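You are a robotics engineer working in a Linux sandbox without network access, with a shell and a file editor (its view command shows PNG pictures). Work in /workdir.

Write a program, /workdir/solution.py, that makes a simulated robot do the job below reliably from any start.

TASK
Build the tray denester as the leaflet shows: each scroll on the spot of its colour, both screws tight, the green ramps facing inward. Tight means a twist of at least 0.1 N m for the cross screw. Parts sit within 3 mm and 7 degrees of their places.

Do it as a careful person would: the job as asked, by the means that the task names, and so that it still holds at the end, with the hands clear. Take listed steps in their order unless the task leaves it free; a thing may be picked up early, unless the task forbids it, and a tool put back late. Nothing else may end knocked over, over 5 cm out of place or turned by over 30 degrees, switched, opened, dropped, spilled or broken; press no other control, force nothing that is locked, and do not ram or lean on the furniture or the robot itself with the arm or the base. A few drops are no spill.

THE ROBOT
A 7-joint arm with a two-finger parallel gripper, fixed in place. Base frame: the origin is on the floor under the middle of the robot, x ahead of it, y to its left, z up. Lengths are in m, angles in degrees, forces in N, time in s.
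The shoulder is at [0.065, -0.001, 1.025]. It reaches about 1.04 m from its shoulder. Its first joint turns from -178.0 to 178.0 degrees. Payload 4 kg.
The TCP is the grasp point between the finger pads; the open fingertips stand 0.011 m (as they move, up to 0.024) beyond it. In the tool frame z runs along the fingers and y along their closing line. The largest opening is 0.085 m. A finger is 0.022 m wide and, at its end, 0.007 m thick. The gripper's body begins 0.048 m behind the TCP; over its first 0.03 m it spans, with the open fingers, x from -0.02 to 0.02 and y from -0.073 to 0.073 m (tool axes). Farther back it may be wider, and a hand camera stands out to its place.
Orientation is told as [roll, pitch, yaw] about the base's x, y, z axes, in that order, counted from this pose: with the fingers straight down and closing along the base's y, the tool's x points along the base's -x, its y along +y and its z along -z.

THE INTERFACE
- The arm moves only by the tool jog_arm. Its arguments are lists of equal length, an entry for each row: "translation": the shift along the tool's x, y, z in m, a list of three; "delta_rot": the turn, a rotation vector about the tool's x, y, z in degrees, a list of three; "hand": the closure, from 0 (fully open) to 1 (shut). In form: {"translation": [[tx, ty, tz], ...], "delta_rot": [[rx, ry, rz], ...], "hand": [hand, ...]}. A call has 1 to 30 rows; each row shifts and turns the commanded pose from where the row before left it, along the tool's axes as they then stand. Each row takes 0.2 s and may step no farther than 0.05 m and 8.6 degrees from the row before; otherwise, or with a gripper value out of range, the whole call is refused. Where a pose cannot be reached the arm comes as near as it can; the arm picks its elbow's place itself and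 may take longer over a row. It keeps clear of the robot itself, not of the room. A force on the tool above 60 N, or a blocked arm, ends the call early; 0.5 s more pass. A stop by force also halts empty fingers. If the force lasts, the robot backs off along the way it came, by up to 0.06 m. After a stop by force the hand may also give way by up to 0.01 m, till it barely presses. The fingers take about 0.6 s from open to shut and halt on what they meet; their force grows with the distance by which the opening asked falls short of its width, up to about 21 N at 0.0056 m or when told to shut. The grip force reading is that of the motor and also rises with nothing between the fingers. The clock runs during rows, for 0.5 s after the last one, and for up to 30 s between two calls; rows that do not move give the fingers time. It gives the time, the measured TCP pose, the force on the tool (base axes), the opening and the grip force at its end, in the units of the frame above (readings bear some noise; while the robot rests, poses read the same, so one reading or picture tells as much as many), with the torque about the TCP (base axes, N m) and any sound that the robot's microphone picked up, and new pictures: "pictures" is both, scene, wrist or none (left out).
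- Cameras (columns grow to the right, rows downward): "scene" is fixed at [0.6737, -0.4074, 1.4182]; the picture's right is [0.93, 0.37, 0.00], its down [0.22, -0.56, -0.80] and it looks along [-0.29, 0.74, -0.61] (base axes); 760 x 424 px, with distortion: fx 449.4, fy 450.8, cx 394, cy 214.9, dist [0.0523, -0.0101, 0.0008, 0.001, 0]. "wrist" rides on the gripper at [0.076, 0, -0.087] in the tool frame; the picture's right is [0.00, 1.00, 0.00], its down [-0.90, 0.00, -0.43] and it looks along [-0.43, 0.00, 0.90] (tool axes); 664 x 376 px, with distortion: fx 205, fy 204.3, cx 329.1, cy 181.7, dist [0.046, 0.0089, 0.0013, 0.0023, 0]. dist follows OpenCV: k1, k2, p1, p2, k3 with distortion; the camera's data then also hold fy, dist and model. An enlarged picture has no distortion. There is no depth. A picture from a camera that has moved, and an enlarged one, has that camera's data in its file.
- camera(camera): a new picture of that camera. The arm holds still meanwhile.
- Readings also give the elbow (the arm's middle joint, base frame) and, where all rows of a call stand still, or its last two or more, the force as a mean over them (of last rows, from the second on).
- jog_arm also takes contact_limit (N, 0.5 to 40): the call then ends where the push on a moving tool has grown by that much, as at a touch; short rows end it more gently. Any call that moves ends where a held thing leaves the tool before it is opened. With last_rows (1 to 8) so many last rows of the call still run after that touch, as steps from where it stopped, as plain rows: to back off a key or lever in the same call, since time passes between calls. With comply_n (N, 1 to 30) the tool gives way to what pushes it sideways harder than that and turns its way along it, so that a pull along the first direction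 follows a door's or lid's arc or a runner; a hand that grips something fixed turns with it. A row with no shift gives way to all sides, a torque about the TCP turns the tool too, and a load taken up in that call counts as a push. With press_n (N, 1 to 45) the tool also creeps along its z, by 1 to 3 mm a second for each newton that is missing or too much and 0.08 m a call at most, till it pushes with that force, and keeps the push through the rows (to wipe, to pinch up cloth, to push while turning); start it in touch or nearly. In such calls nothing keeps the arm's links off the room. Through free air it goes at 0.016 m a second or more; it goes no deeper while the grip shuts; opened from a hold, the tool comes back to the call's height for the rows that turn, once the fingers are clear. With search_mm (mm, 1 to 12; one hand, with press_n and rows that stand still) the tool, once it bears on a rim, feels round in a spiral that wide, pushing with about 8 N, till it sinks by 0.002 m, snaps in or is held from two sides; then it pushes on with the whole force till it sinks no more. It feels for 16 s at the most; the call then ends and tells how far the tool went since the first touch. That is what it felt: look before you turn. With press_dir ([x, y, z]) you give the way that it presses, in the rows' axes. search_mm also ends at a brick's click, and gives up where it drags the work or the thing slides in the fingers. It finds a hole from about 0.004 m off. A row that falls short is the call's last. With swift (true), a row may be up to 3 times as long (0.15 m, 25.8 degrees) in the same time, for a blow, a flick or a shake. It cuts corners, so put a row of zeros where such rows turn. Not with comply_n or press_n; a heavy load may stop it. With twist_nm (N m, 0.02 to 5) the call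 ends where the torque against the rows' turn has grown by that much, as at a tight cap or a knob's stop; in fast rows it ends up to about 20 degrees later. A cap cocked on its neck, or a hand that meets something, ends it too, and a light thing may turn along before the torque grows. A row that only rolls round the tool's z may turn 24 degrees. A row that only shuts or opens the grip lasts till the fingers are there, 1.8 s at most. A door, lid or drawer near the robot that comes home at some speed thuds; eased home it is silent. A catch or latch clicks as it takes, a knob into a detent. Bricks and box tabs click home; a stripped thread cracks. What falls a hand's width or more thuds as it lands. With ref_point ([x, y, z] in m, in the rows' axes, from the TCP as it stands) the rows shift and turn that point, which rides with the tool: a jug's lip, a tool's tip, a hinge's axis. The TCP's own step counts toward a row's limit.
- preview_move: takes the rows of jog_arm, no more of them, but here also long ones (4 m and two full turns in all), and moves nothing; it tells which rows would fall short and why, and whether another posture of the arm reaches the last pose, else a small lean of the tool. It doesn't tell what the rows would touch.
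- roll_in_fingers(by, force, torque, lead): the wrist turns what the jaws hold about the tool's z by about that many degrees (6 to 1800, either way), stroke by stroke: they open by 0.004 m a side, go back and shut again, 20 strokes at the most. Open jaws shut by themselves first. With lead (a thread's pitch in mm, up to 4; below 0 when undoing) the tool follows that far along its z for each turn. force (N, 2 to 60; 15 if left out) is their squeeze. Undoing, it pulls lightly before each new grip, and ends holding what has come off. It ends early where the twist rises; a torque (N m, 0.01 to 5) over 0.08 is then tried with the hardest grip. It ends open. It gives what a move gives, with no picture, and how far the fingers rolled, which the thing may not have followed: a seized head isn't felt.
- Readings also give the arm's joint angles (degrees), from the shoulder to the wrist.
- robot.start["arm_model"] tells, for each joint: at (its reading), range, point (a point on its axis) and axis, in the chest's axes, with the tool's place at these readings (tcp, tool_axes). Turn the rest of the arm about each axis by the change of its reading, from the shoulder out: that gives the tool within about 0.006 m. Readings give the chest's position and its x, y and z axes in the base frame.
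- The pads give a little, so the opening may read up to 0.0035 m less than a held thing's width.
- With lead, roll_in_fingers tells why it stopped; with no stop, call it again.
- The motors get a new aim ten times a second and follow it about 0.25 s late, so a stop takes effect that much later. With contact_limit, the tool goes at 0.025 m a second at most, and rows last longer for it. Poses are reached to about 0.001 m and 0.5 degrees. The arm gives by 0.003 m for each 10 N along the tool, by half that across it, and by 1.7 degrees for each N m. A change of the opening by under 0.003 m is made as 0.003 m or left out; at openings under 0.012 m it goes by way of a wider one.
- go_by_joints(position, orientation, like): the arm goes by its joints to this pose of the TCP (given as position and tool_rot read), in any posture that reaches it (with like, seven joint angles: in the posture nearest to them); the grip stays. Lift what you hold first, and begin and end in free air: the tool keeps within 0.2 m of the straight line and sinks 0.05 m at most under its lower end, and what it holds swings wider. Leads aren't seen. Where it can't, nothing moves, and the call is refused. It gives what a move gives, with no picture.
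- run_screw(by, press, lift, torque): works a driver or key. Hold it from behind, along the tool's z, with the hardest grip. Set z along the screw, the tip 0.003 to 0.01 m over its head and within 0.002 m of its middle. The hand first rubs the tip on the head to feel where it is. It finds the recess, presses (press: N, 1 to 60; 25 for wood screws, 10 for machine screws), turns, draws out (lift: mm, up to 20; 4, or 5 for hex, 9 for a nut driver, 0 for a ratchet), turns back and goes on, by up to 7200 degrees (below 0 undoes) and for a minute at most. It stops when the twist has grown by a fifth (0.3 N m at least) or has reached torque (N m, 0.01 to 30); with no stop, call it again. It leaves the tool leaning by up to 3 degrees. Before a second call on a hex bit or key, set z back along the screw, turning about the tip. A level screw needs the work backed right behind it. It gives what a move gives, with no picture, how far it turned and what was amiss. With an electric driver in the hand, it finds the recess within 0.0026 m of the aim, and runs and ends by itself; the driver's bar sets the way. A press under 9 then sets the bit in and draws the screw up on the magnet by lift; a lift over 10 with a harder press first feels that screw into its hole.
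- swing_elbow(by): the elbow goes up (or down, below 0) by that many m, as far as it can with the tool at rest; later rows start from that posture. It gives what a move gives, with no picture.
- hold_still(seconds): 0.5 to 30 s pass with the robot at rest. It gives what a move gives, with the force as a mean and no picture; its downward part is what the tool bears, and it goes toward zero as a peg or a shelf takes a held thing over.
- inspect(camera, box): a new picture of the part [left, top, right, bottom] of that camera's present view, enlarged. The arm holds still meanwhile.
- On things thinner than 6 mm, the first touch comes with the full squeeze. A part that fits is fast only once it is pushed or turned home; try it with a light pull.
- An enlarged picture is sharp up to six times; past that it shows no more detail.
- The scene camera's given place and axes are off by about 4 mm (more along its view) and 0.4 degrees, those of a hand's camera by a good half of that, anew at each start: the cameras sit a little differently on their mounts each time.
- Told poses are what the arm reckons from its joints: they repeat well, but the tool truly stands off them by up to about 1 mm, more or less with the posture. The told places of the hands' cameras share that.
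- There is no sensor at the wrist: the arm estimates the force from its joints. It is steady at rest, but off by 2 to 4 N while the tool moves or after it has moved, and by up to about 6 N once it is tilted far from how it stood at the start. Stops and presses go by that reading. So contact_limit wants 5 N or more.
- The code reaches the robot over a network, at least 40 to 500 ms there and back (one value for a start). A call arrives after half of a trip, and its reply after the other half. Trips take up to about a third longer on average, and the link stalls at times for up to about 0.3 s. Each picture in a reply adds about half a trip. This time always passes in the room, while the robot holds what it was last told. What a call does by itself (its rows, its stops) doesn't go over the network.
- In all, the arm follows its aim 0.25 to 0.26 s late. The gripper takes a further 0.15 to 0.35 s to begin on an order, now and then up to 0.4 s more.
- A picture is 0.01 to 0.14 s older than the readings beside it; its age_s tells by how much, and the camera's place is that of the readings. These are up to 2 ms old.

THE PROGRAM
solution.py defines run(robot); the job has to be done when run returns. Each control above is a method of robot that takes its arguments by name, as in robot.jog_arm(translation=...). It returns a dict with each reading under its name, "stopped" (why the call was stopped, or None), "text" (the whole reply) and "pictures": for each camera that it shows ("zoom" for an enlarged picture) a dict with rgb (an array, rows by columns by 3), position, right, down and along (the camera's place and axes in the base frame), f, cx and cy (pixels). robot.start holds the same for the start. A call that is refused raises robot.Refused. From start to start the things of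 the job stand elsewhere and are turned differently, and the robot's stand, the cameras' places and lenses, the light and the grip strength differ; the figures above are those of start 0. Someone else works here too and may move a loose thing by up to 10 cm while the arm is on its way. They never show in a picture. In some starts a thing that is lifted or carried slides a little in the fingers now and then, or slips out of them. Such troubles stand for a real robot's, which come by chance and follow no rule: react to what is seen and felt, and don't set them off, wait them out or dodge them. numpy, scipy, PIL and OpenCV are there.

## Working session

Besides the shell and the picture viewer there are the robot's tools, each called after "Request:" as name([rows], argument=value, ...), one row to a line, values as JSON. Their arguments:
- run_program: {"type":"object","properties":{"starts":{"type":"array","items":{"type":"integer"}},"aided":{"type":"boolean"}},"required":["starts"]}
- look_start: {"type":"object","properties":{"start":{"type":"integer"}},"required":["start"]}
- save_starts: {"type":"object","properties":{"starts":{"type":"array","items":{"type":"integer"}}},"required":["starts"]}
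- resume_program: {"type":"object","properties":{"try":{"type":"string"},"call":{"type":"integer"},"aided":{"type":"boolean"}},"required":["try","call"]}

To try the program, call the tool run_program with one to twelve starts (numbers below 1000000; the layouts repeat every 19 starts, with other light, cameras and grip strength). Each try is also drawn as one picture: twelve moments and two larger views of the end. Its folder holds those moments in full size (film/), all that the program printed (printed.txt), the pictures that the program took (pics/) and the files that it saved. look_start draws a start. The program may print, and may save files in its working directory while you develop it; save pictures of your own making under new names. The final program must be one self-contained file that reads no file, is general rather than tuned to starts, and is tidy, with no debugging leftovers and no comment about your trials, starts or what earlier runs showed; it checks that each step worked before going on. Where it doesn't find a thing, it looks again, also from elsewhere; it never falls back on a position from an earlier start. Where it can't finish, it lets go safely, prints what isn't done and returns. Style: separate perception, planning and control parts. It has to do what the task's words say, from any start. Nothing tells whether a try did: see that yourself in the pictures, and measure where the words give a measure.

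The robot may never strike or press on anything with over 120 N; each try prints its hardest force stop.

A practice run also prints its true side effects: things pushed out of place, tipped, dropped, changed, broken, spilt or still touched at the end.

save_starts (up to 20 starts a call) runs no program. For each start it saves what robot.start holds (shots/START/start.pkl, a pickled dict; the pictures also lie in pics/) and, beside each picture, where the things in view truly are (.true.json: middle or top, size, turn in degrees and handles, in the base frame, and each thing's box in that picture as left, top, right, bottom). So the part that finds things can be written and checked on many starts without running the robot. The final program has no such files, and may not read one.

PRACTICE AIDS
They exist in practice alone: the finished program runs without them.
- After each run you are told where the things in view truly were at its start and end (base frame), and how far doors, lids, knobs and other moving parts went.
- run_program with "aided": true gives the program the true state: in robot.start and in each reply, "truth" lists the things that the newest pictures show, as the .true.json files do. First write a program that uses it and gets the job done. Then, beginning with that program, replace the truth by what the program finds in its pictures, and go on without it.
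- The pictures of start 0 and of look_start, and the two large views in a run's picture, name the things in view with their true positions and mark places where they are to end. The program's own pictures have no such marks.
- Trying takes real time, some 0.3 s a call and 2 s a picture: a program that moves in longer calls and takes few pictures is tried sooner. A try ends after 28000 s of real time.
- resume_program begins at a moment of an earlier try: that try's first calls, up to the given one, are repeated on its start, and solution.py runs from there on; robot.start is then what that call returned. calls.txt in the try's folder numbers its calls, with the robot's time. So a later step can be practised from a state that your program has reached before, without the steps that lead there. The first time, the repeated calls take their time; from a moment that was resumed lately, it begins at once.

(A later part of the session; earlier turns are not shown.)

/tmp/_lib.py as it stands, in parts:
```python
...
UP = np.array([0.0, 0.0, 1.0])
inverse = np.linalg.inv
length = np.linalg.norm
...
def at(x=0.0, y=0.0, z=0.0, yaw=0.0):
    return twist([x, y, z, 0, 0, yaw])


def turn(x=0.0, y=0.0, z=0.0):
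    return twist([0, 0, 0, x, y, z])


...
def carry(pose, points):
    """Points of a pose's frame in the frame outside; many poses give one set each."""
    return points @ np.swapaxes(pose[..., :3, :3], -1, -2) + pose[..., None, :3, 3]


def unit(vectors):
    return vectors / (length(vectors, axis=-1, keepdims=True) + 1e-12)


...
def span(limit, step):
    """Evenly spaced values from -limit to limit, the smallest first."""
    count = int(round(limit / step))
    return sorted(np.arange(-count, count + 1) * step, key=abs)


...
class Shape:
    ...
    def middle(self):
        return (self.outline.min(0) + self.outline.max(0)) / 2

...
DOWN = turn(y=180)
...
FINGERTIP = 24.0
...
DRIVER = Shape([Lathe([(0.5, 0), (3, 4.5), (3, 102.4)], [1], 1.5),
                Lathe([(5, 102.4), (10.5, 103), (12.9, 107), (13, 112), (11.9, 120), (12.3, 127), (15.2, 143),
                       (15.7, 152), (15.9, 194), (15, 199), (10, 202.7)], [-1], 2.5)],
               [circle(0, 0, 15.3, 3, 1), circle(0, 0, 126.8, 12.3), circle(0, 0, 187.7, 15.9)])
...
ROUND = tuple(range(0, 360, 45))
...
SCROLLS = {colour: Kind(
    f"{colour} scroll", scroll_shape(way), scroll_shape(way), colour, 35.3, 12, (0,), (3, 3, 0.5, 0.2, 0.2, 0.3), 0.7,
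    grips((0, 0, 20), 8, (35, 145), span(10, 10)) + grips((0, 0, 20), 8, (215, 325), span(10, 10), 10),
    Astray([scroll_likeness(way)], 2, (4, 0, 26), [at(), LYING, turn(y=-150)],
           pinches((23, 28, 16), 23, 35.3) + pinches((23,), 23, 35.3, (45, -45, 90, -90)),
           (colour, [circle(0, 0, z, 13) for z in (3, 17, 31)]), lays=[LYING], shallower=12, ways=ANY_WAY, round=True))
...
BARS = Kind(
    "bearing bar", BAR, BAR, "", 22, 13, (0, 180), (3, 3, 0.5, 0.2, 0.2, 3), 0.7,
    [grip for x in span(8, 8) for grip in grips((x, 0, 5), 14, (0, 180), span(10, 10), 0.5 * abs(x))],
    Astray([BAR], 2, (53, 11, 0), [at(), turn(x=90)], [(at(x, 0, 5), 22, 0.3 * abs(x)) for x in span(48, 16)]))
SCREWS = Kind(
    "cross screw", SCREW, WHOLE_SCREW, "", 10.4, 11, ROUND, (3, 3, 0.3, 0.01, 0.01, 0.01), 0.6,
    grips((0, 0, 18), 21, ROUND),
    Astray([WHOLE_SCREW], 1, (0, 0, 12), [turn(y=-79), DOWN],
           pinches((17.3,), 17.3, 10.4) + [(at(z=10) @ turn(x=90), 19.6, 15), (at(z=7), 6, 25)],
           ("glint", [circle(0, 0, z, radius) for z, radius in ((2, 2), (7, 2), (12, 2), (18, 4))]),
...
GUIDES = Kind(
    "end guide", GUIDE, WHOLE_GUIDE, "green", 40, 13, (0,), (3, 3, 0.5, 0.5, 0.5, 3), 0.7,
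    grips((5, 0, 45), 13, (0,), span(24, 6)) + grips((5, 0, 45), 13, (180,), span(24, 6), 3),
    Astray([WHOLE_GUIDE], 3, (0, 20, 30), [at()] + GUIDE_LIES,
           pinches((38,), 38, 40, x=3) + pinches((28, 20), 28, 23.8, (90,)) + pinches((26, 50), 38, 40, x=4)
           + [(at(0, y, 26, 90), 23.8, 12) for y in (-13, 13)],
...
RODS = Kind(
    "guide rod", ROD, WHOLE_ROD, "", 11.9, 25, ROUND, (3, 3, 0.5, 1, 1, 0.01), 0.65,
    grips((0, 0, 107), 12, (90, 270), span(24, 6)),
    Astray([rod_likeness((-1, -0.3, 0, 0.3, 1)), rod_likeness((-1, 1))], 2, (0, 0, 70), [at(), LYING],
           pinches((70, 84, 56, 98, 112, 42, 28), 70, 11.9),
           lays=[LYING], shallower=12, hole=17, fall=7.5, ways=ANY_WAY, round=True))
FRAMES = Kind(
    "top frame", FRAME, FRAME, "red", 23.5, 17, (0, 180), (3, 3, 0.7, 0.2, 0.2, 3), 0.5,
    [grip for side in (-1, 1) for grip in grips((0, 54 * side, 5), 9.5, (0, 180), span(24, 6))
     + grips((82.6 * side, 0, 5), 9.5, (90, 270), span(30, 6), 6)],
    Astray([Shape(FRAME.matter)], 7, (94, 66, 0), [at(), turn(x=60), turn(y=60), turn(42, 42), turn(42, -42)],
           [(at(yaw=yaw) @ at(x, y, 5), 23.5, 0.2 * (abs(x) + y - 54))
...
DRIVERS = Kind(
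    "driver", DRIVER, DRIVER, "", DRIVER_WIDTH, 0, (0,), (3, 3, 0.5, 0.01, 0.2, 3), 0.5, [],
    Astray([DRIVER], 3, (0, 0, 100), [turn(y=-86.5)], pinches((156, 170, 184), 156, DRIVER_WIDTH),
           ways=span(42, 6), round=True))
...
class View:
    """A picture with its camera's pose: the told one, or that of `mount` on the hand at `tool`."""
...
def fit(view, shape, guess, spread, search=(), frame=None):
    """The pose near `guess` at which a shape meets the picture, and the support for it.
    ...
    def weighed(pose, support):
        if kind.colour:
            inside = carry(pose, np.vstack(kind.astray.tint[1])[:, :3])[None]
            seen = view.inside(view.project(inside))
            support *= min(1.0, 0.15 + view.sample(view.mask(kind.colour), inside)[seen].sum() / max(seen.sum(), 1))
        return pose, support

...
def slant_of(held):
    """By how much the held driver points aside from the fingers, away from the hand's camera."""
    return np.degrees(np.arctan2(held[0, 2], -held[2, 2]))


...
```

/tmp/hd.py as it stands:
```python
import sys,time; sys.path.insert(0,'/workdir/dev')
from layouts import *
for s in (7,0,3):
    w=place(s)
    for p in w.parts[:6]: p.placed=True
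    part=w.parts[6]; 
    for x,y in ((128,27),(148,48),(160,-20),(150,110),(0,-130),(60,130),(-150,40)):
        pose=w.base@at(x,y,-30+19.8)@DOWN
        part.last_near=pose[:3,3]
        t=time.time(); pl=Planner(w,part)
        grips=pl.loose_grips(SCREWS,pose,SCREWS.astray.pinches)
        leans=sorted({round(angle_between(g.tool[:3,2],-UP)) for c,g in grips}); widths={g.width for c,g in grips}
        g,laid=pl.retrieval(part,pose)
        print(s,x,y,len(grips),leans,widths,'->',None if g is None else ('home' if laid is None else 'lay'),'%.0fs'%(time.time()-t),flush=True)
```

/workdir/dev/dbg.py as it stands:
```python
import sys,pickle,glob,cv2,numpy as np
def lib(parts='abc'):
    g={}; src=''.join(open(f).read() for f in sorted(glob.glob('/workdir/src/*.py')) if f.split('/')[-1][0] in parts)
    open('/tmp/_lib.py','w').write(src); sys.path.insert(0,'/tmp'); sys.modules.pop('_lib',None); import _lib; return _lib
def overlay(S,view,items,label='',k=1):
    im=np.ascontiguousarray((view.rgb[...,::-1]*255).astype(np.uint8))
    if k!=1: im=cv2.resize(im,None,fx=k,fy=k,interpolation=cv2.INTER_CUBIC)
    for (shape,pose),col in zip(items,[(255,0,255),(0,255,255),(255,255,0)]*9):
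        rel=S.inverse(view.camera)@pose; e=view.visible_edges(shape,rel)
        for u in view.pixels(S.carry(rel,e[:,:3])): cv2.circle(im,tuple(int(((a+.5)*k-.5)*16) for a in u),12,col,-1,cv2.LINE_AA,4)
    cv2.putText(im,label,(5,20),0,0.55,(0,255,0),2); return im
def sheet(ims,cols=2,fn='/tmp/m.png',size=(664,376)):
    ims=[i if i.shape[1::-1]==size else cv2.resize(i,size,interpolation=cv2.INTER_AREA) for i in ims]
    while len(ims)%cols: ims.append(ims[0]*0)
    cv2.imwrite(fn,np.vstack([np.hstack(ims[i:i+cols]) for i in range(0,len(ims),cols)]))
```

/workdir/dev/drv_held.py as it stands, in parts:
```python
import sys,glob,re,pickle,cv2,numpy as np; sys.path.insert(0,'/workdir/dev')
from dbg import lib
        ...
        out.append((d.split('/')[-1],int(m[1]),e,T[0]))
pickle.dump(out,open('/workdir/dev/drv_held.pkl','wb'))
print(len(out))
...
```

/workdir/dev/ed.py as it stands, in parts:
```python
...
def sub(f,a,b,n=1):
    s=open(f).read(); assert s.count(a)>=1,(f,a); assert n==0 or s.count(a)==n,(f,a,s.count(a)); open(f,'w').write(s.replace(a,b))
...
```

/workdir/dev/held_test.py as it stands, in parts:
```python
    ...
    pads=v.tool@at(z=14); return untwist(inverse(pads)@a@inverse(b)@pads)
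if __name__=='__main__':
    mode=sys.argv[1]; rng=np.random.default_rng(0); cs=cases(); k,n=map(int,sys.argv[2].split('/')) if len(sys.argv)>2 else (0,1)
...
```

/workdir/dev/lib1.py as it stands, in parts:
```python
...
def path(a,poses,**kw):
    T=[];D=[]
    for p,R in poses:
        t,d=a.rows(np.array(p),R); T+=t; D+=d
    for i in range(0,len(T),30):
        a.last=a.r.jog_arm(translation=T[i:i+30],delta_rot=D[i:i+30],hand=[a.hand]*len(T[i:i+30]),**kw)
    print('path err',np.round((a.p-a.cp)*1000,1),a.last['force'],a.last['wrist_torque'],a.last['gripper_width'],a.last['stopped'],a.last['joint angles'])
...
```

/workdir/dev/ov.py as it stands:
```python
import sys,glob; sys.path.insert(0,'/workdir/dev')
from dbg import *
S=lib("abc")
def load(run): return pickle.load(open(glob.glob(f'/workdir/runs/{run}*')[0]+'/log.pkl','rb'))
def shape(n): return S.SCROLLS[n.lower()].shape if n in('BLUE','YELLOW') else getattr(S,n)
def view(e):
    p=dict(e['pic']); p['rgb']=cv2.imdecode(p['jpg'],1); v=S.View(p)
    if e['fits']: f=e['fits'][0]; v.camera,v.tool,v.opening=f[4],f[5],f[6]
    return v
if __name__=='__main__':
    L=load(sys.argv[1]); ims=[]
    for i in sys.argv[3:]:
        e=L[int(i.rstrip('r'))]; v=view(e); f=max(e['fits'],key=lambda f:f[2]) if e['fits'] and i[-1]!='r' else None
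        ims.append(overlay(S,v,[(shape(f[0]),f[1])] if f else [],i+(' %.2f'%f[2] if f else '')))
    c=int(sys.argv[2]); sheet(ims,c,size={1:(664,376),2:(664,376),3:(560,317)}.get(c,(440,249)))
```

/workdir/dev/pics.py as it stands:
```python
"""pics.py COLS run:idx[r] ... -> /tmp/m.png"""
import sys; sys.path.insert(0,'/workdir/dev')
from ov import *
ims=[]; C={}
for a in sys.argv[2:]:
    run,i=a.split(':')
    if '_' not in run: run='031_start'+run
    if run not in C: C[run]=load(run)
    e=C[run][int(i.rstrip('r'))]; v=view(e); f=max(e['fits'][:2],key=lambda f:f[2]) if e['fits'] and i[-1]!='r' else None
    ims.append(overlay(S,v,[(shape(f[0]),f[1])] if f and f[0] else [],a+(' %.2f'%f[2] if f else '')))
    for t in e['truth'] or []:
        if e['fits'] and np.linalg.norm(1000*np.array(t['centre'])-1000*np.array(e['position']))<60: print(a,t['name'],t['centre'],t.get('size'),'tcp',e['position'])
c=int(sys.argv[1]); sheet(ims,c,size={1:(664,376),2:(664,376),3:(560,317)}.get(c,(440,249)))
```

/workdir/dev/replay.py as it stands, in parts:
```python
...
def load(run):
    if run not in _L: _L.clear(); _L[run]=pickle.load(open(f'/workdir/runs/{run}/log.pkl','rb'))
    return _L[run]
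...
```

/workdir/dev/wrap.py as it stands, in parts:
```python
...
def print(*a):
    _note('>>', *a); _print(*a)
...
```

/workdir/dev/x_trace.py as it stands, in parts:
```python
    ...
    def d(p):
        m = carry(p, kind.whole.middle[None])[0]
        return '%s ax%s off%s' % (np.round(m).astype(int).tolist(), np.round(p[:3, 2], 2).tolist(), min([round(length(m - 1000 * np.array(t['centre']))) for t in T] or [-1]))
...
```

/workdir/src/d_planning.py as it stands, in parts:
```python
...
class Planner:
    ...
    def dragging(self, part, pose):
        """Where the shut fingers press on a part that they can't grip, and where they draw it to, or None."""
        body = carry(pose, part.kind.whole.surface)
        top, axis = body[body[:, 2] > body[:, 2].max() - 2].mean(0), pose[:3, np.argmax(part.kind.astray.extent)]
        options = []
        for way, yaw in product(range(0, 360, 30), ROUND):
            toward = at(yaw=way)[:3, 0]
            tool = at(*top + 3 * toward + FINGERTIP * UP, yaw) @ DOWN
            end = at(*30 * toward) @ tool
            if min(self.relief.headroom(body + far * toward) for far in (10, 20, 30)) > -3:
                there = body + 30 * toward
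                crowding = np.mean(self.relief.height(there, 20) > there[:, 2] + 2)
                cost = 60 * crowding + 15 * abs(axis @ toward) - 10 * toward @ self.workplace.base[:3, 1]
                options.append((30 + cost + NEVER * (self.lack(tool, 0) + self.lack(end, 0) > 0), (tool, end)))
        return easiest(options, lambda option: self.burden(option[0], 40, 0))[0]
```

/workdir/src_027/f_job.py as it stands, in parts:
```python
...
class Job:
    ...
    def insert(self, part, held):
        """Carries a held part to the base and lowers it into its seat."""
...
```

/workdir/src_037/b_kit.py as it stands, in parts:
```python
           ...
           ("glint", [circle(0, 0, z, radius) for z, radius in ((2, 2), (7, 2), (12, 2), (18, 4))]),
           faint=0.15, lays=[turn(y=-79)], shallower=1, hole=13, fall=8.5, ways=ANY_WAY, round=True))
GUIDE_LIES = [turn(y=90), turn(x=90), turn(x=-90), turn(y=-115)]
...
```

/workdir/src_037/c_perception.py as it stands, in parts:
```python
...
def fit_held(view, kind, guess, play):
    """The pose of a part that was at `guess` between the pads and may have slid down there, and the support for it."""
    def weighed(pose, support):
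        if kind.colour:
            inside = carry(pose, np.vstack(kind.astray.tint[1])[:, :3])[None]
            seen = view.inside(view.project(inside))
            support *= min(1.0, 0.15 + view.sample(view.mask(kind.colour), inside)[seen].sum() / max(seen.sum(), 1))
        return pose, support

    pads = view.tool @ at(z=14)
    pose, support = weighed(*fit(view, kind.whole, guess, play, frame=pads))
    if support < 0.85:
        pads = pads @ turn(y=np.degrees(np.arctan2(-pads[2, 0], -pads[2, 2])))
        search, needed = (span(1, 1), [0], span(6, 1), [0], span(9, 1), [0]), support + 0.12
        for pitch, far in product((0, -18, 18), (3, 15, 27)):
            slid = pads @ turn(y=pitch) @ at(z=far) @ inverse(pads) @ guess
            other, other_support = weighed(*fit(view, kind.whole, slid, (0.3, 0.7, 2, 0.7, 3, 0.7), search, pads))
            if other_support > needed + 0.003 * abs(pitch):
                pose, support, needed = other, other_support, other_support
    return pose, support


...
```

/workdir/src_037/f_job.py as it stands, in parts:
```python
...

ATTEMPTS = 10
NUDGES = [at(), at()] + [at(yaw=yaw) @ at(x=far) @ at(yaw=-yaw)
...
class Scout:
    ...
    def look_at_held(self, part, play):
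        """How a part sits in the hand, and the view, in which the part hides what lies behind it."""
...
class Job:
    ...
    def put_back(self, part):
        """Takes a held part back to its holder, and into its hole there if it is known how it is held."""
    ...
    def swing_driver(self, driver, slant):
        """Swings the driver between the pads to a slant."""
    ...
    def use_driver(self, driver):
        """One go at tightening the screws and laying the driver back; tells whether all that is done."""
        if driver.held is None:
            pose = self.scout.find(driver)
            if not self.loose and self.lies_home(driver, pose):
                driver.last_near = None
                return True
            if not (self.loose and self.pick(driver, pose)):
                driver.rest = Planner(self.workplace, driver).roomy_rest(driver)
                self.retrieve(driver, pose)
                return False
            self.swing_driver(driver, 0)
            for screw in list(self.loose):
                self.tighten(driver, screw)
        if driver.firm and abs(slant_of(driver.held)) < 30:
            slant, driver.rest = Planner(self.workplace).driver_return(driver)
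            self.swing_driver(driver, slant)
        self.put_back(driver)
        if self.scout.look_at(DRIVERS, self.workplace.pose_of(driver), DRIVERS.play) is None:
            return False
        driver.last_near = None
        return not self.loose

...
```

```bash
cd /workdir && cat > dev/drv_fit.py <<'EOF'
import sys,glob,re,pickle,cv2,time,numpy as np; sys.path.insert(0,'/workdir/dev')
from dbg import lib
S=lib('abcd')
from _lib import *
C=pickle.load(open('/workdir/dev/drv_held.pkl','rb'))
def mk(e):
    p=dict(e['pic']); p['rgb']=cv2.imdecode(p['jpg'],1); v=View(p); f=e['fits'][0]; v.camera,v.tool,v.opening=f[4],f[5],f[6]; return v
def err(p,t,tool):
    c,h=1000*np.array(t['centre']),1000*np.array(t['handles'][0]); ti=inverse(tool); a=ti[:3,:3]@unit(h-c)
    true=np.degrees(np.arctan2(a[0],-a[2])); hh=ti@p; d=carry(hh,np.array([[0,0,101.7]]))[0]-carry(ti,c[None])[0]
    return np.array([slant_of(hh)-true+3.8,d[0],d[2]-2.6])
sel=[]; last=None
for run,i,e,t in C:
    f=e['fits'][0]
    if last and last[0]==run and i-last[1]>4 and f[6]<32.4 and f[6]>31 and run[:3]>='034': sel.append((run,i,e,t))
    last=(run,i)
if __name__=='__main__':
    print(len(sel)); R=[]
    for run,i,e,t in sel:
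        _,pose,sup,guess,cam,tool,op=e['fits'][0]; v=mk(e); t0=time.time()
        pads=tool@at(z=14)
        p,s=fit(v,DRIVER,guess,(1.5,0.7,1.5,0.01,1.5,0.7),(span(14,2),[0],span(10,2),[0],span(8,2),[0]),pads)
        g,o,n=err(guess,t,tool),err(pose,t,tool),err(p,t,tool); R.append((g,o,n,sup,s))
        if abs(n).max()>3.5 or s<0.5: print(run,i,'guess',g.round(),'old',o.round(),'%.2f'%sup,'new',n.round(),'%.2f'%s,'%.1fs'%(time.time()-t0))
    for k,name in enumerate(('guess','old','new')):
        a=np.array([r[k] for r in R]); print(name,'rms',np.sqrt((a**2).mean(0)).round(1),'max',abs(a).max(0).round(1))
    print('support old/new',np.mean([r[3] for r in R]),np.mean([r[4] for r in R]))
EOF
python dev/drv_fit.py
```

```text
53
034_start74 86 guess [ 1. -9.  1.] old [-5. -7.  5.] 0.45 new [ 0.  1. -4.] 0.70 0.1s
035_start68 103 guess [8. 1. 1.] old [8. 1. 1.] 0.61 new [10.  1.  3.] 0.66 0.1s
036_start68 89 guess [-1. -7. -8.] old [-1. -8. -8.] 0.27 new [-9.  2.  2.] 0.51 0.1s
040_start113 88 guess [-2. -6. -7.] old [-18.  -4.  14.] 0.33 new [  7.   7. -25.] 0.34 0.1s
guess rms [2.7 6.2 4.8] max [ 8.4 13.2 10.2]
old rms [11.4  6.2  6.2] max [32.5 21.7 17.1]
new rms [2.2 1.4 3.6] max [10.3  6.5 25.3]
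support old/new 0.4239865748326938 0.6627160109546963
```

```bash
cd /workdir && cat > dev/drv_fit2.py <<'EOF'
from drv_fit import *
IN_HAND = (1.5, 0.7, 0.7, 0.01, 0.01, 0.7)
def fit_held2(view, kind, guess, play, first):
    pads = view.tool @ at(z=14)
    pose, support = fit(view, kind.whole, guess, play, first, pads)
    s1=support; p1=pose
    if support < 0.85:
        pads = pads @ turn(y=np.degrees(np.arctan2(-pads[2, 0], -pads[2, 2])))
        search, needed = (span(1, 1), [0], span(6, 1), [0], span(9, 1), [0]), support + 0.12
        for pitch, far in product((0, -18, 18), (3, 15, 27)):
            slid = pads @ turn(y=pitch) @ at(z=far) @ inverse(pads) @ guess
            other, other_support = fit(view, kind.whole, slid, (0.3, 0.7, 2, 0.7, 3, 0.7), search, pads)
            if other_support > needed + 0.003 * abs(pitch):
                pose, support, needed = other, other_support, other_support
    return pose, support, p1, s1
R=[]
for run,i,e,t in C:
    if run[:3]<'034' and not any(run==r and i==k for r,k,_,_ in sel) and i%3: continue
    _,pose,sup,guess,cam,tool,op=e['fits'][0]; v=mk(e)
    if not 31<op<34.5: continue
    p,s,p1,s1=fit_held2(v,DRIVERS,guess,IN_HAND,(span(14,2),[0],span(10,2),[0],span(8,2),[0]))
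    R.append((run,i,err(guess,t,tool),err(pose,t,tool),sup,err(p,t,tool),s,err(p1,t,tool),s1))
pickle.dump(R,open('/tmp/R.pkl','wb'))
EOF
cd dev && python drv_fit2.py; python - <<'EOF'
import pickle,numpy as np
R=pickle.load(open('/tmp/R.pkl','rb')); print(len(R))
def st(name,a):
    a=np.array(a); print(name,'rms',np.sqrt((a**2).mean(0)).round(1),'n>6:',(abs(a).max(1)>6).sum(),'n>10:',(abs(a).max(1)>10).sum())
st('guess',[r[2] for r in R]); st('old',[r[3] if r[4]>0.4 else r[2] for r in R])
for th in (0.4,0.45,0.5):
    st('new %.2f'%th,[r[5] if r[6]>th else r[2] for r in R]); st('first %.2f'%th,[r[7] if r[8]>th else r[2] for r in R])
for r in R:
    if abs(r[5]).max()>5 or r[6]<0.48: print(r[0],r[1],'g',r[2].round(),'old',r[3].round(),'%.2f'%r[4],'new',r[5].round(),'%.2f'%r[6],'first %.2f'%r[8])
EOF
```

```text
377
guess rms [2.4 3.8 3.3] n>6: 67 n>10: 23
old rms [2.8 3.7 3.3] n>6: 67 n>10: 24
new 0.40 rms [2.1 1.6 1.9] n>6: 19 n>10: 5
first 0.40 rms [2.1 1.6 1.9] n>6: 19 n>10: 5
new 0.45 rms [2.1 1.9 2.1] n>6: 24 n>10: 7
first 0.45 rms [2.1 1.9 2.1] n>6: 24 n>10: 7
new 0.50 rms [2.  1.8 2.2] n>6: 25 n>10: 7
first 0.50 rms [2.  1.9 2.2] n>6: 25 n>10: 7
034_start75 104 g [  0. -10.  -3.] old [-12. -15.  20.] 0.36 new [  4.   5. -18.] 0.37 first 0.37
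035_start68 103 g [8. 1. 1.] old [8. 1. 1.] 0.61 new [8. 1. 1.] 0.64 first 0.64
035_start68 104 g [9. 1. 1.] old [9. 1. 0.] 0.78 new [9. 1. 0.] 0.77 first 0.77
035_start76 105 g [ 7.  1. -1.] old [ 7.  0. -2.] 0.19 new [ 7. -0. -6.] 0.54 first 0.54
035_start76 106 g [ 8.  1. -2.] old [ 8. -1. -3.] 0.32 new [ 8. -1. -6.] 0.41 first 0.41
035_start76 110 g [ 7. -1. -7.] old [ 7. -0. -7.] 0.58 new [ 7. -0. -7.] 0.60 first 0.60
035_start76 111 g [ 7. -0. -7.] old [ 7. -0. -7.] 0.56 new [ 7. -0. -7.] 0.56 first 0.56
035_start76 112 g [ 8. -0. -8.] old [ 8. -0. -8.] 0.59 new [ 8. -0. -8.] 0.56 first 0.56
035_start78 121 g [ 9. -3. -1.] old [ 15. -14.  -1.] 0.35 new [ 5.  0. -6.] 0.52 first 0.52
035_start78 122 g [ 9. -3. -0.] old [ 14. -11.  -2.] 0.34 new [ 7. -0. -7.] 0.55 first 0.55
035_start78 126 g [ 7.  1. -8.] old [ 7.  1. -8.] 0.71 new [ 7.  0. -8.] 0.67 first 0.67
035_start78 127 g [ 8.  1. -8.] old [ 8.  0. -9.] 0.55 new [ 10.  -1. -10.] 0.53 first 0.53
035_start80 83 g [ 3. -2.  5.] old [ 3. -4.  5.] 0.30 new [ 1. -1. -1.] 0.45 first 0.45
035_start80 84 g [ 2. -2.  5.] old [ 2. -3.  5.] 0.22 new [ 2. -1. -2.] 0.44 first 0.44
036_start68 89 g [-1. -7. -8.] old [-1. -8. -8.] 0.27 new [-9.  3. -0.] 0.51 first 0.51
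036_start68 90 g [  0.  -6. -11.] old [  3. -17.  -4.] 0.33 new [ 0.  2. -7.] 0.41 first 0.41
036_start68 91 g [  0.  -7. -10.] old [ -4. -17.  14.] 0.27 new [  4.   4. -13.] 0.35 first 0.35
036_start81 170 g [4. 6. 9.] old [4. 6. 9.] 0.16 new [ 0. -0.  1.] 0.42 first 0.42
036_start89 91 g [ 1. -2.  4.] old [ 1. -3.  4.] 0.37 new [ 5. -5.  2.] 0.38 first 0.38
036_start90 91 g [ 7. 10. 10.] old [18. -5.  9.] 0.24 new [ 3. -4.  3.] 0.38 first 0.38
036_start90 92 g [ 6. 10. 11.] old [18. -4.  5.] 0.28 new [ 2. -4.  4.] 0.38 first 0.38
038_start101 93 g [5. 8. 9.] old [ 28. -10.  -7.] 0.31 new [-1.  1.  2.] 0.41 first 0.41
038_start101 94 g [6. 7. 9.] old [ 29. -10.  -7.] 0.32 new [ 4. -4.  1.] 0.43 first 0.43
038_start94 91 g [-15.  -7.   8.] old [-15.  -6.   9.] 0.52 new [-19. -12.   5.] 0.45 first 0.45
040_start113 88 g [-2. -6. -7.] old [-18.  -4.  14.] 0.33 new [  6.   6. -24.] 0.34 first 0.34
040_start113 89 g [-2. -6. -6.] old [-2. -6. -6.] 0.10 new [  6.   7. -26.] 0.32 first 0.32
040_start115 86 g [ 6. 10.  5.] old [ 33.   1. -17.] 0.32 new [ 2.  1. -2.] 0.43 first 0.43
040_start117 88 g [ 3. -8.  6.] old [ 3. -8.  6.] 0.41 new [ 1. -1.  1.] 0.45 first 0.45
```

```bash
cd /workdir && cat dev/ed.py && python - <<'EOF'
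import sys; sys.path.insert(0,'/workdir/dev')
from ed import *
sub(C,'''    pose, support = weighed(*fit(view, kind.whole, guess, play, frame=pads))
''','''    crept = (span(14, 2), [0], span(10, 2), [0], span(8, 2), [0]) if kind is DRIVERS else ()
    pose, support = weighed(*fit(view, kind.whole, guess, play, crept, pads))
''')
sub(F,'''            self.swing_driver(driver, slant)
        self.put_back(driver)
''','''            self.swing_driver(driver, slant)
            driver.held = self.scout.look_at_held(driver, IN_HAND)[0]
        self.put_back(driver)
''')
sub(F,'ATTEMPTS = 10','ATTEMPTS = 20')
sub(B,'faint=0.15, lays=[turn(y=-79)], shallower=1,','faint=0.15, lays=[turn(y=-79), turn(y=-118)], shallower=1,')
EOF
python /tmp/hd.py
```

```text
A,B,C,D,E,F=['/workdir/src/'+n+'.py' for n in 'a_geometry b_kit c_perception d_planning e_control f_job'.split()]
def sub(f,a,b,n=1):
    s=open(f).read(); assert s.count(a)>=1,(f,a); assert n==0 or s.count(a)==n,(f,a,s.count(a)); open(f,'w').write(s.replace(a,b))
def between(f,a,b,new):
    """replaces from the start of a up to the start of b"""
    s=open(f).read(); i=s.index(a); j=s.index(b,i+1) if b else len(s); open(f,'w').write(s[:i]+new+s[j:])
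7 128 27 126 [0, 9, 18, 27, 36, 45, 54, 63] {6} -> None 10s
7 148 48 168 [0, 9, 18, 27, 36, 45, 54] {6} -> None 11s
7 160 -20 166 [0, 9, 18, 27, 36, 45, 54] {6} -> None 10s
7 150 110 118 [0, 9, 18, 27] {6} -> None 5s
7 0 -130 0 [] set() -> None 9s
7 60 130 66 [9, 18, 27, 36, 45] {6} -> None 6s
7 -150 40 152 [0, 9, 18, 27, 36, 45] {6} -> None 4s
0 128 27 116 [0, 9, 18, 27, 36, 45] {6} -> None 10s
0 148 48 116 [0, 9, 18, 27] {6} -> None 7s
0 160 -20 18 [0, 9, 18, 36] {6} -> None 1s
0 150 110 34 [9, 18, 27] {6} -> None 1s
0 0 -130 0 [] set() -> None 13s
0 60 130 0 [] set() -> None 5s
0 -150 40 142 [0, 9, 18, 27, 36] {6} -> None 5s
3 128 27 126 [0, 9, 18, 27, 36, 45, 54, 63] {6} -> None 9s
3 148 48 166 [0, 9, 18, 27, 36, 45, 54] {6} -> None 11s
3 160 -20 18 [0, 9, 18, 36] {6} -> None 1s
3 150 110 0 [] set() -> None 1s
3 0 -130 0 [] set() -> None 5s
3 60 130 0 [] set() -> None 1s
3 -150 40 152 [0, 9, 18, 27, 36, 45] {6} -> None 4s
```

```bash
cd /workdir && python - <<'EOF'
import sys; sys.path.insert(0,'/workdir/dev')
from ed import *
sub(B,'lays=[turn(y=-79), turn(y=-118)],','lays=[turn(y=-79)],')
sub(D,'''        options = []
        for way, yaw in product(range(0, 360, 30), ROUND):
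            toward = at(yaw=way)[:3, 0]
            tool = at(*top + 3 * toward + FINGERTIP * UP, yaw) @ DOWN
''','''        lead = -19 if part.kind is SCREWS and pose[2, 2] < -0.9 else 3  # a screw on its head is pushed over instead
        options = []
        for way, yaw in product(range(0, 360, 30), ROUND):
            toward = at(yaw=way)[:3, 0]
            tool = at(*top + lead * toward + FINGERTIP * UP, yaw) @ DOWN
''')
EOF
sed -i 's/g,laid=pl.retrieval(part,pose)/g,laid=pl.retrieval(part,pose); dr=pl.dragging(part,pose); print("drag",dr is not None,end=" ")/' /tmp/hd.py; python /tmp/hd.py | cut -c1-60; grep -n "" runs/040_start121/log.txt | grep -n "feel<grasp" | tail -3; tail -60 runs/040_start121/log.txt | cut -c1-190 | grep -v "REC\|fit sight" | tail -42
```

```text
drag True 7 128 27 126 [0, 9, 18, 27, 36, 45, 54, 63] {6} ->
drag True 7 148 48 168 [0, 9, 18, 27, 36, 45, 54] {6} -> Non
drag True 7 160 -20 166 [0, 9, 18, 27, 36, 45, 54] {6} -> No
drag True 7 150 110 118 [0, 9, 18, 27] {6} -> None 1s
drag True 7 0 -130 0 [] set() -> None 2s
drag True 7 60 130 66 [9, 18, 27, 36, 45] {6} -> None 1s
drag True 7 -150 40 152 [0, 9, 18, 27, 36, 45] {6} -> None 1
drag True 0 128 27 116 [0, 9, 18, 27, 36, 45] {6} -> lay 2s
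drag True 0 148 48 116 [0, 9, 18, 27] {6} -> None 1s
drag True 0 160 -20 18 [0, 9, 18, 36] {6} -> None 1s
drag True 0 150 110 34 [9, 18, 27] {6} -> None 1s
drag True 0 0 -130 0 [] set() -> None 2s
drag False 0 60 130 0 [] set() -> None 1s
drag True 0 -150 40 142 [0, 9, 18, 27, 36] {6} -> None 1s
drag True 3 128 27 126 [0, 9, 18, 27, 36, 45, 54, 63] {6} ->
drag True 3 148 48 166 [0, 9, 18, 27, 36, 45, 54] {6} -> Non
drag False 3 160 -20 18 [0, 9, 18, 36] {6} -> None 1s
drag False 3 150 110 0 [] set() -> None 1s
drag True 3 0 -130 0 [] set() -> None 1s
drag False 3 60 130 0 [] set() -> None 1s
drag True 3 -150 40 152 [0, 9, 18, 27, 36, 45] {6} -> None 1
170:170:161 t328  feel<grasp [650.9, -56.2, 787.2] [0.0, -0.1, 130.4] w34.8 F [1.4, 1.0, 1.1] j [25, 72, -24, 58, -27]   
198:198:187 t378  feel<grasp [594.4, 117.4, 800.4] [0.1, -0.1, 175.3] w22.7 F [2.2, 1.7, 1.2] j [21, 83, -20, 52, -1]   
521:521:579 t2000  feel<grasp [599.9, 250.4, 766.4] [0.0, 27.0, 113.1] w23.2 F [0.2, 1.5, 3.7] j [27, 67, 2, 59, -104]   
600 t2037  go<move [606.9, 18.0, 1023.0] [-0.1, 0.1, -178.1] w23.5 F [1.0, 1.3, 0.5] j [-12, 63, 7, 82, -4]   
601 t2038  open_to<search [607.1, 18.0, 1022.5] [-0.1, 0.1, -178.1] w85.3 F [1.3, 1.3, 0.7] j [-12, 63, 7, 82, -4]   
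602 t2044  go<travel [175.3, 421.3, 981.9] [0.1, -0.2, -105.4] w85.3 F [1.7, 0.5, 1.3] j [-40, 91, 18, 68, -16]   
603 t2045 swing_elbow lift_elbow<travel<stand_back [175.5, 421.1, 982.4] [0.1, -0.1, -105.4] w85.3 F [2.0, 0.5, -0.4] j [-33, 92, 14, 67, -13]   
605 t2051  go<travel [607.7, 17.6, 982.7] [0.1, 0.0, -178.0] w85.3 F [1.1, 1.7, 1.3] j [-4, 68, 2, 76, -1]   
607 t2056  go<travel [581.4, 59.5, 953.2] [0.1, 0.1, 77.4] w85.3 F [1.6, 1.9, 0.8] j [20, 78, -12, 70, -99]   
609 t2061  go<travel [652.8, 130.1, 953.4] [0.0, -0.2, -167.6] w85.3 F [1.7, 2.0, 0.5] j [-6, 55, 4, 79, -2]   
611 t2066  go<travel [557.9, 164.9, 953.4] [0.2, -0.1, -52.6] w85.3 F [0.7, 1.6, 0.7] j [-36, 77, 22, 71, 91]   
612 t2068 swing_elbow lift_elbow<travel<stand_back [557.8, 165.2, 953.4] [0.2, -0.1, -52.6] w85.3 F [1.4, 1.9, 0.8] j [-15, 77, 9, 69, 101]   
614 t2092  go<travel [573.5, 101.5, 953.1] [-0.2, -0.1, -172.4] w85.3 F [0.9, 2.9, 0.9] j [14, 78, -8, 69, 3]   
615 t2096  go<travel [588.4, 42.8, 953.3] [-0.1, -0.1, 75.5] w85.3 F [1.0, 2.7, 1.5] j [42, 77, -25, 73, -89]   
616 t2098 swing_elbow lift_elbow<travel<stand_back [588.5, 42.6, 953.6] [0.0, -0.1, 75.5] w85.3 F [0.8, 2.0, 0.4] j [25, 77, -15, 70, -97]   
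618 t2103  go<travel [662.9, 111.8, 953.8] [0.1, 0.1, -169.4] w85.3 F [1.4, 2.1, 1.5] j [-1, 53, 1, 80, 0]   
620 t2108  go<travel [568.2, 149.2, 953.7] [0.0, -0.1, -54.3] w85.3 F [0.3, 1.6, 1.0] j [-29, 75, 18, 71, 95]   
   PLAN cross screw none base-rel [265, -67, -8, -61, -60, -75]
622 t2121  open_to<drag [568.2, 149.3, 953.5] [0.0, -0.1, -54.3] w0.0 F [0.2, 1.8, 0.9] j [-29, 75, 18, 71, 95]   
623 t2125  go<travel [610.7, 107.4, 823.6] [-0.1, -0.1, -135.1] w0.0 F [0.6, 2.6, 1.1] j [-8, 78, 7, 55, 28]   
624 t2128  feel<drag [611.3, 107.5, 794.9] [-0.1, 0.0, -135.1] w0.0 F [1.8, 2.2, 2.6] j [-8, 79, 8, 51, 28] STOP stopped in row 12: the force on the tool changed by as much as was asked; the
625 t2129  drag<retrieve [611.2, 107.7, 794.6] [0.0, 0.1, -135.1] w0.0 F [2.0, 2.3, 5.8] j [-8, 79, 8, 51, 28]   
626 t2132  drag<retrieve [636.4, 122.2, 791.6] [-0.1, 0.0, -135.1] w0.0 F [1.4, 1.8, 1.5] j [-8, 72, 7, 55, 27]   
627 t2134  go<move [636.4, 122.3, 832.7] [-0.1, 0.1, -135.1] w0.0 F [0.6, 1.0, -0.3] j [-8, 71, 7, 60, 28]   
628 t2135  open_to<search [636.4, 122.5, 831.4] [-0.1, 0.0, -135.1] w85.3 F [0.3, 1.3, -0.1] j [-8, 71, 7, 59, 28]   
629 t2141  go<travel [175.6, 421.6, 981.8] [0.1, 0.0, -105.4] w85.3 F [2.1, 1.1, 0.4] j [-25, 92, 10, 67, -10]   
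631 t2147  go<travel [607.3, 17.6, 982.2] [0.0, 0.0, -178.1] w85.3 F [2.4, 2.4, 0.6] j [3, 69, -1, 75, 1]   
633 t2152  go<travel [587.8, 42.6, 953.4] [-0.1, -0.2, 75.5] w85.3 F [-0.1, 2.6, 1.2] j [27, 77, -16, 71, -96]   
635 t2157  go<travel [661.8, 111.4, 953.5] [0.0, 0.1, -169.5] w85.3 F [0.4, 0.4, 0.7] j [0, 54, 0, 79, 0]   
637 t2162  go<travel [568.5, 149.8, 954.2] [-0.2, -0.1, -54.4] w85.3 F [1.1, 2.2, 0.0] j [-28, 75, 17, 71, 96]   
639 t2187  go<travel [582.8, 97.9, 953.7] [-0.2, -0.1, -173.1] w85.3 F [1.1, 1.2, 1.1] j [0, 75, 0, 69, -3]   
640 t2191  go<travel [597.9, 48.5, 953.8] [0.0, 0.0, 75.8] w85.3 F [1.7, 1.4, 0.3] j [29, 74, -17, 72, -95]   
642 t2196  go<travel [671.4, 118.2, 953.7] [0.0, -0.1, -169.0] w85.3 F [1.4, 2.5, 0.3] j [1, 50, -1, 82, 0]   
644 t2200  go<travel [576.9, 155.3, 954.4] [0.1, -0.1, -54.2] w85.3 F [1.7, 2.0, 1.0] j [-26, 73, 16, 72, 96]   
   PLAN cross screw none base-rel [267, -46, 10, 88, -156, 1]
646 t2214  open_to<drag [577.0, 155.4, 954.3] [0.1, -0.1, -54.2] w0.0 F [1.7, 2.0, 0.9] j [-26, 73, 16, 72, 96]   
647 t2219  go<travel [614.0, 110.3, 833.8] [-0.2, 0.1, 179.9] w0.0 F [1.1, 1.2, 1.3] j [3, 77, -3, 56, -8]   
648 t2222  feel<drag [614.1, 110.3, 804.0] [-0.2, 0.0, 179.9] w0.0 F [0.5, 1.1, 2.3] j [3, 79, -3, 52, -8] STOP stopped in row 12: the force on the tool changed by as much as was asked; the 
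649 t2223  drag<retrieve [614.4, 110.3, 803.9] [-0.2, 0.2, 179.9] w0.0 F [0.1, 1.1, 4.6] j [3, 79, -3, 52, -8]   
650 t2225  drag<retrieve [629.3, 136.4, 801.1] [-0.2, 0.1, 179.9] w0.0 F [1.0, 0.9, 1.1] j [3, 74, -3, 55, -10]   
651 t2227  go<move [629.3, 136.6, 841.6] [-0.2, 0.1, 179.9] w0.0 F [1.1, 2.6, 1.2] j [3, 72, -3, 60, -11]   
   Tz 0.06
653 t2230  go<move [628.9, 136.4, 881.1] [-0.2, 0.1, 179.9] w0.0 F [1.9, 1.9, -0.3] j [3, 69, -3, 65, -11]   
>> Not finished: the cross screw gave too much trouble. Not in place: cross screw, cross screw, end guide, end guide, guide rod, guide rod, guide rod, guide rod, top frame. Screws not tight:
base [456.43, 328.851, 769.9, 0.0, 0.0, -45.096] mount [77.61, 0.803, -86.697, -20.301, -19.91, 88.459]
```

```bash
cd /workdir && sed -n 516,548p runs/040_start121/log.txt | cut -c1-210
```

```text
   PLAN cross screw home w10/23 lean27 base-rel [174, 39, -28, -15, -78, -18]
575 t1988  open_to<retrieve [558.0, 285.5, 954.1] [0.1, -0.2, -40.5] w23.2 F [0.8, 0.6, 1.4] j [-28, 64, 19, 76, 96]   
576 t1992  go<travel [582.1, 265.2, 958.8] [15.2, 0.3, -158.3] w23.2 F [0.9, 2.0, 0.5] j [4, 59, 11, 80, -14]   
577 t1996  go<travel [599.6, 250.4, 811.7] [0.0, 27.1, 113.0] w23.2 F [0.6, 2.2, 0.5] j [28, 66, 3, 63, -102]   
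578 t1996  go<move [599.9, 250.5, 802.6] [0.0, 27.0, 113.1] w23.2 F [1.7, 1.7, 0.9] j [27, 67, 3, 62, -102]   
579 t2000  feel<grasp [599.9, 250.4, 766.4] [0.0, 27.0, 113.1] w23.2 F [0.2, 1.5, 3.7] j [27, 67, 2, 59, -104]   
580 t2001  open_to<close_on [600.1, 250.9, 766.7] [-0.1, 27.1, 113.0] w10.7 F [0.7, 2.5, 4.4] j [27, 67, 2, 59, -104]   
581 t2003  go<move [600.0, 251.3, 787.5] [0.0, 27.0, 113.0] w10.7 F [1.3, 1.9, 1.0] j [27, 67, 2, 61, -103]   
   held bring cross screw pic 212 sup 0.56 d [-13.2, -0.3, 17.7, -0.1, -7.7, 0.3] at [605.1, 238.7, 739.4]
583 t2011  bring<lower_into [611.9, 115.2, 816.9] [-3.4, -26.2, 104.5] w10.7 F [0.7, 2.5, 1.3] j [-3, 78, -27, 58, -58]   
   held bring cross screw pic 213 sup 0.56 d [0.3, 0.2, 0.0, -0.0, -0.0, 0.4] at [606.8, 145.0, 777.1]
585 t2014  bring<lower_into [601.7, 76.9, 808.6] [-0.1, -43.9, 100.2] w10.7 F [1.1, 1.3, 1.5] j [-9, 72, -34, 70, -49]   
   held lower_into cross screw pic 214 sup 0.58 d [0.4, -0.1, 0.2, -0.0, -0.4, 0.1] at [594.5, 117.3, 779.8]
587 t2016  go<move [601.7, 77.0, 806.9] [-0.8, -43.3, 100.7] w10.7 F [1.1, 1.6, 1.4] j [-8, 73, -34, 69, -49]   
588 t2017  feel<lower_into [601.4, 77.2, 795.3] [-0.7, -43.3, 100.7] w10.7 F [0.6, 1.1, 2.8] j [-9, 73, -34, 68, -48]   
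589 t2018  open_to<release [601.4, 77.2, 795.3] [-0.7, -43.3, 100.7] w19.5 F [0.6, 1.1, 2.9] j [-8, 73, -34, 68, -48]   
590 t2020  go<move [601.4, 77.3, 850.6] [-0.8, -43.2, 100.7] w19.5 F [0.8, 1.9, 0.7] j [-8, 73, -34, 73, -51]   
591 t2021  open_to<find [601.4, 77.3, 850.3] [-0.1, -43.3, 100.2] w23.5 F [0.3, 1.9, 0.6] j [-8, 72, -34, 73, -52]   
592 t2026  go<travel [608.2, 18.6, 982.4] [-0.2, -0.1, -178.0] w23.5 F [2.5, 1.1, 1.1] j [-12, 68, 7, 76, -5]   
   fit sight BOARD pic 215 sup 0.92 d [-0.3, 0.2, -0.0, 0.0, -0.0, 0.3] at [632.4, 19.3, 739.9]
594 t2027  open_to<pick [608.2, 18.6, 982.4] [-0.2, -0.1, -178.0] w23.5 F [2.4, 1.1, 1.1] j [-12, 68, 7, 76, -5]   
595 t2030  go<travel [594.4, 117.7, 870.4] [0.0, -0.2, -169.6] w23.5 F [1.7, 1.5, 1.4] j [-13, 79, 10, 60, -9]   
   fit look_at SCREW pic 216 sup 0.49 d [0.1, 3.5, -0.0, 0.0, 0.0, 0.0] at [597.5, 118.1, 760.9]
597 t2033  go<travel [607.2, 18.0, 982.8] [-0.1, 0.0, -178.1] w23.5 F [0.7, 1.6, 0.2] j [-12, 68, 7, 76, -5]   
   fit sight BOARD pic 217 sup 0.94 d [-0.0, 0.3, -0.0, 0.0, -0.0, 0.0] at [632.6, 19.2, 739.9]
>> The cross screw: it isn't where it was.
   Tz 0.09
600 t2037  go<move [606.9, 18.0, 1023.0] [-0.1, 0.1, -178.1] w23.5 F [1.0, 1.3, 0.5] j [-12, 63, 7, 82, -4]   
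601 t2038  open_to<search [607.1, 18.0, 1022.5] [-0.1, 0.1, -178.1] w85.3 F [1.3, 1.3, 0.7] j [-12, 63, 7, 82, -4]   
602 t2044  go<travel [175.3, 421.3, 981.9] [0.1, -0.2, -105.4] w85.3 F [1.7, 0.5, 1.3] j [-40, 91, 18, 68, -16]   
603 t2045 swing_elbow lift_elbow<travel<stand_back [175.5, 421.1, 982.4] [0.1, -0.1, -105.4] w85.3 F [2.0, 0.5, -0.4] j [-33, 92, 14, 67, -13]   
   fit sight BOARD pic 218 sup 0.96 d [0.4, -0.1, -0.0, 0.0, 0.0, -0.0] at [182.5, 444.9, 739.9]
   fit sight BOARD pic 218 sup 0.45 d [-15.0, -2.8, -0.0, 0.0, -0.0, -4.0] at [246.9, 383.7, 739.9]
```

```bash
cd /workdir && python dev/pics.py 3 040_start121:212 040_start121:213 040_start121:214 && python - <<'EOF'
import pickle
L=pickle.load(open('/workdir/runs/040_start121/log.pkl','rb'))
for i in (212,213,214,216):
    print(i,[(t['centre'],t.get('yaw'),t.get('tilt')) for t in L[i]['truth'] if t['name']=='cross screw' or 'screw' in t['name'] and 'driver' not in t['name']],L[i]['position'])
EOF
```

```text
040_start121:212 cross screw [0.603, 0.242, 0.764] [0.011, 0.011, 0.02] tcp [0.6, 0.2513, 0.7875]
040_start121:213 cross screw [0.61, 0.127, 0.796] [0.011, 0.011, 0.02] tcp [0.6119, 0.1152, 0.8169]
040_start121:214 cross screw [0.598, 0.095, 0.793] [0.011, 0.011, 0.02] tcp [0.6017, 0.0769, 0.8086]
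040_start121:214 cross screw [0.63, 0.076, 0.771] [0.011, 0.011, 0.02] tcp [0.6017, 0.0769, 0.8086]
212 [([0.603, 0.242, 0.764], -14.0, 79), ([0.63, 0.076, 0.771], -50.0, 0)] [0.6, 0.2513, 0.7875]
213 [([0.61, 0.127, 0.796], -62.0, 26), ([0.63, 0.076, 0.771], -50.0, 0)] [0.6119, 0.1152, 0.8169]
214 [([0.598, 0.095, 0.793], -65.0, 9), ([0.63, 0.076, 0.771], -50.0, 0)] [0.6017, 0.0769, 0.8086]
216 [([0.602, 0.101, 0.764], -55.0, 79), ([0.63, 0.076, 0.771], -50.0, 0)] [0.5944, 0.1177, 0.8704]
```

View /tmp/m.png

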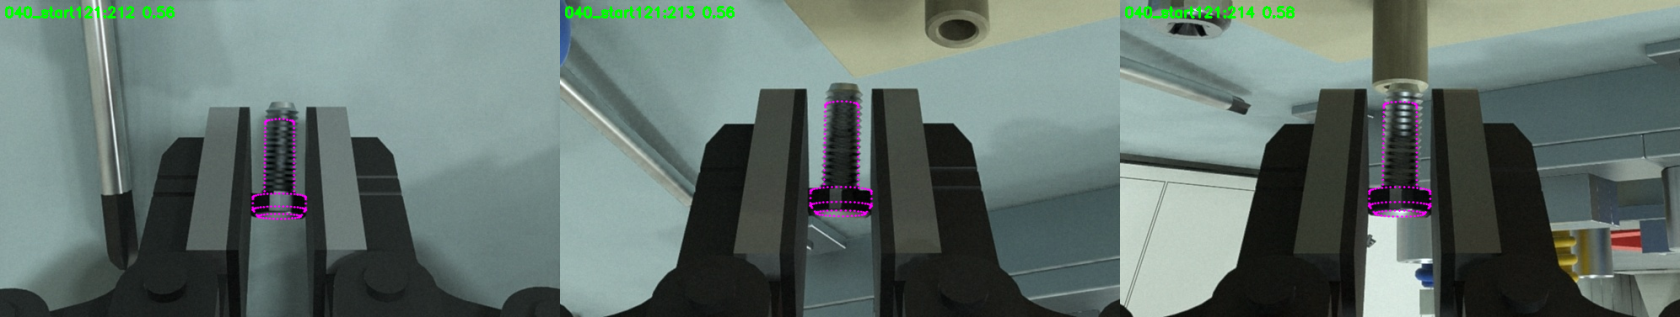

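```bash
cd /workdir && cat > dev/held_all.py <<'EOF'
"""all held fits that jumped: is the pose between the pads, and how far is it from the truth?"""
import sys,glob,re,pickle,cv2,numpy as np; sys.path.insert(0,'/workdir/dev')
from dbg import lib
S=lib('abcd')
from _lib import *
K={k.name:k for k in list(SCROLLS.values())+[BARS,SCREWS,GUIDES,RODS,FRAMES,DRIVERS]}
out=[]; n=0
for d in sorted(glob.glob('/workdir/runs/03[1-9]_*')+glob.glob('/workdir/runs/04*_*')):
    try: txt=open(d+'/log.txt').read(); L=None
    except FileNotFoundError: continue
    for m in re.finditer(r'held \w+ ([a-z ]+) pic (\d+) sup',txt):
        L=L or pickle.load(open(d+'/log.pkl','rb')); e=L[int(m[2])]; k=K[m[1]]; n+=1
        _,pose,sup,guess,cam,tool,op=e['fits'][0]
        x,y,z=carry(inverse(tool)@pose,k.whole.surface).T
        ok=(abs(y)>op/2-3)&(abs(y)<op/2+4)
        over=np.maximum(abs(x)-11,z-23.3)[ok].min(initial=99)
        T=[1000*np.array(t['centre']) for t in e['truth'] or [] if k.name.split()[-1] in t['name']]
        def off(p): return min([length(carry(p,k.whole.middle[None])[0]-c) for c in T] or [-1])
        out.append((d.split('/')[-1],int(m[2]),k.name,over,sup,off(pose),off(guess),op))
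pickle.dump(out,open('/tmp/held_all.pkl','wb')); print(n)
import collections
for name in K:
    a=np.array([o[3] for o in out if o[2]==name]); print(name,len(a),np.percentile(a,[1,50,95,99,100]).round(1))
for o in out:
    if o[3]>0 and o[4]>0.4: print(o[0],o[1],o[2],'over %.1f sup %.2f off %.1f guess-off %.1f w%.1f'%o[3:])
EOF
python dev/held_all.py | head -70
```

```text
4194
blue scroll 558 [-11.  -10.9 -10.7 -10.6 -10.4]
yellow scroll 543 [-11.  -10.7 -10.4  -5.4  -5.1]
bearing bar 609 [-11.  -10.7  -9.9  -9.7  -6.6]
cross screw 547 [-6.6 -3.8 -3.1 -2.7  9.4]
end guide 384 [-11.  -10.5 -10.   -9.5  -7.2]
guide rod 808 [-11.  -10.9 -10.8 -10.7 -10.6]
top frame 214 [-11.  -10.5  -8.7  -8.   -7.8]
driver 531 [-11.  -10.3  -7.3  -0.5   7. ]
040_start121 212 cross screw over 9.3 sup 0.56 off 22.0 guess-off 1.0 w10.7
040_start121 213 cross screw over 9.4 sup 0.56 off 23.3 guess-off 23.4 w10.7
040_start121 214 cross screw over 9.4 sup 0.58 off 22.7 guess-off 22.7 w10.7
```

```bash
cd /workdir && python - <<'EOF'
import sys; sys.path.insert(0,'/workdir/dev')
from ed import *
sub(C,'''    def weighed(pose, support):
        if kind.colour:
''','''    def weighed(pose, support):
        x, _, z = carry(inverse(view.tool) @ pose, kind.whole.surface).T
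        support *= ((abs(x) < 12) & (z < FINGERTIP)).any()  # it has to reach in between the pads
        if kind.colour:
''')
import pickle,numpy as np,collections
out=pickle.load(open('/tmp/held_all.pkl','rb'))
for name in sorted({o[2] for o in out}):
    a=np.array([o[5] for o in out if o[2]==name and o[5]>=0 and o[4]>0.4]); print(name,len(a),np.percentile(a,[5,50,95,99]).round(1))
med={name:np.median([o[5] for o in out if o[2]==name and o[5]>=0]) for name in {o[2] for o in out}}
for o in out:
    if o[2]!='driver' and o[4]>0.4 and 60>o[5]>med[o[2]]+4.5 and o[0][:3]>='034': print(o[0],o[1],o[2],'over %.1f sup %.2f off %.1f guess-off %.1f w%.1f'%o[3:])
EOF
```

```text
bearing bar 609 [0.3 0.9 2.  2.5]
blue scroll 557 [0.4 1.1 2.1 2.8]
cross screw 547 [0.4 1.1 2.1 2.8]
driver 445 [ 1.7  2.9  8.4 15.2]
end guide 384 [0.7 1.6 2.8 3.3]
guide rod 808 [0.6 1.3 2.4 2.9]
top frame 213 [2.4 3.9 4.9 5.3]
yellow scroll 543 [ 0.5  1.   2.2 12.2]
040_start121 212 cross screw over 9.3 sup 0.56 off 22.0 guess-off 1.0 w10.7
040_start121 213 cross screw over 9.4 sup 0.56 off 23.3 guess-off 23.4 w10.7
040_start121 214 cross screw over 9.4 sup 0.58 off 22.7 guess-off 22.7 w10.7
```

```bash
cd /workdir && python - <<'EOF'
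import re,glob,collections,numpy as np
T=collections.defaultdict(list);F=collections.defaultdict(list)
for f in sorted(glob.glob('runs/03[4-9]_*/log.txt')+glob.glob('runs/04*/log.txt')):
    for m in re.finditer(r'REC (.*?) pic (\d+) r(\d+) ([\d.]+) .*?off(-?\d+)',open(f).read()):
        k=m[1].split()[-1]; r=int(m[3])
        if r>=90: continue
        (T if 0<=int(m[5])<9 else F)[k].append(float(m[4]))
for k in set(T)|set(F): print(k,'true',len(T[k]),np.sort(T[k])[:14],'false',len(F[k]),np.sort(F[k])[::-1][:8])
EOF
```

```text
driver true 28 [0.71 0.73 0.73 0.74 0.75 0.75 0.76 0.76 0.77 0.77 0.78 0.78 0.78 0.79] false 2 [0.32 0.26]
screw true 8 [0.57 0.57 0.58 0.59 0.68 0.68 0.83 0.86] false 31 [0.75 0.74 0.73 0.51 0.5  0.5  0.48 0.48]
bar true 4 [0.93 0.96 0.96 0.97] false 0 []
scroll true 12 [0.87 0.87 0.88 0.88 0.88 0.88 0.89 0.89 0.9  0.91 0.91 0.92] false 0 []
```

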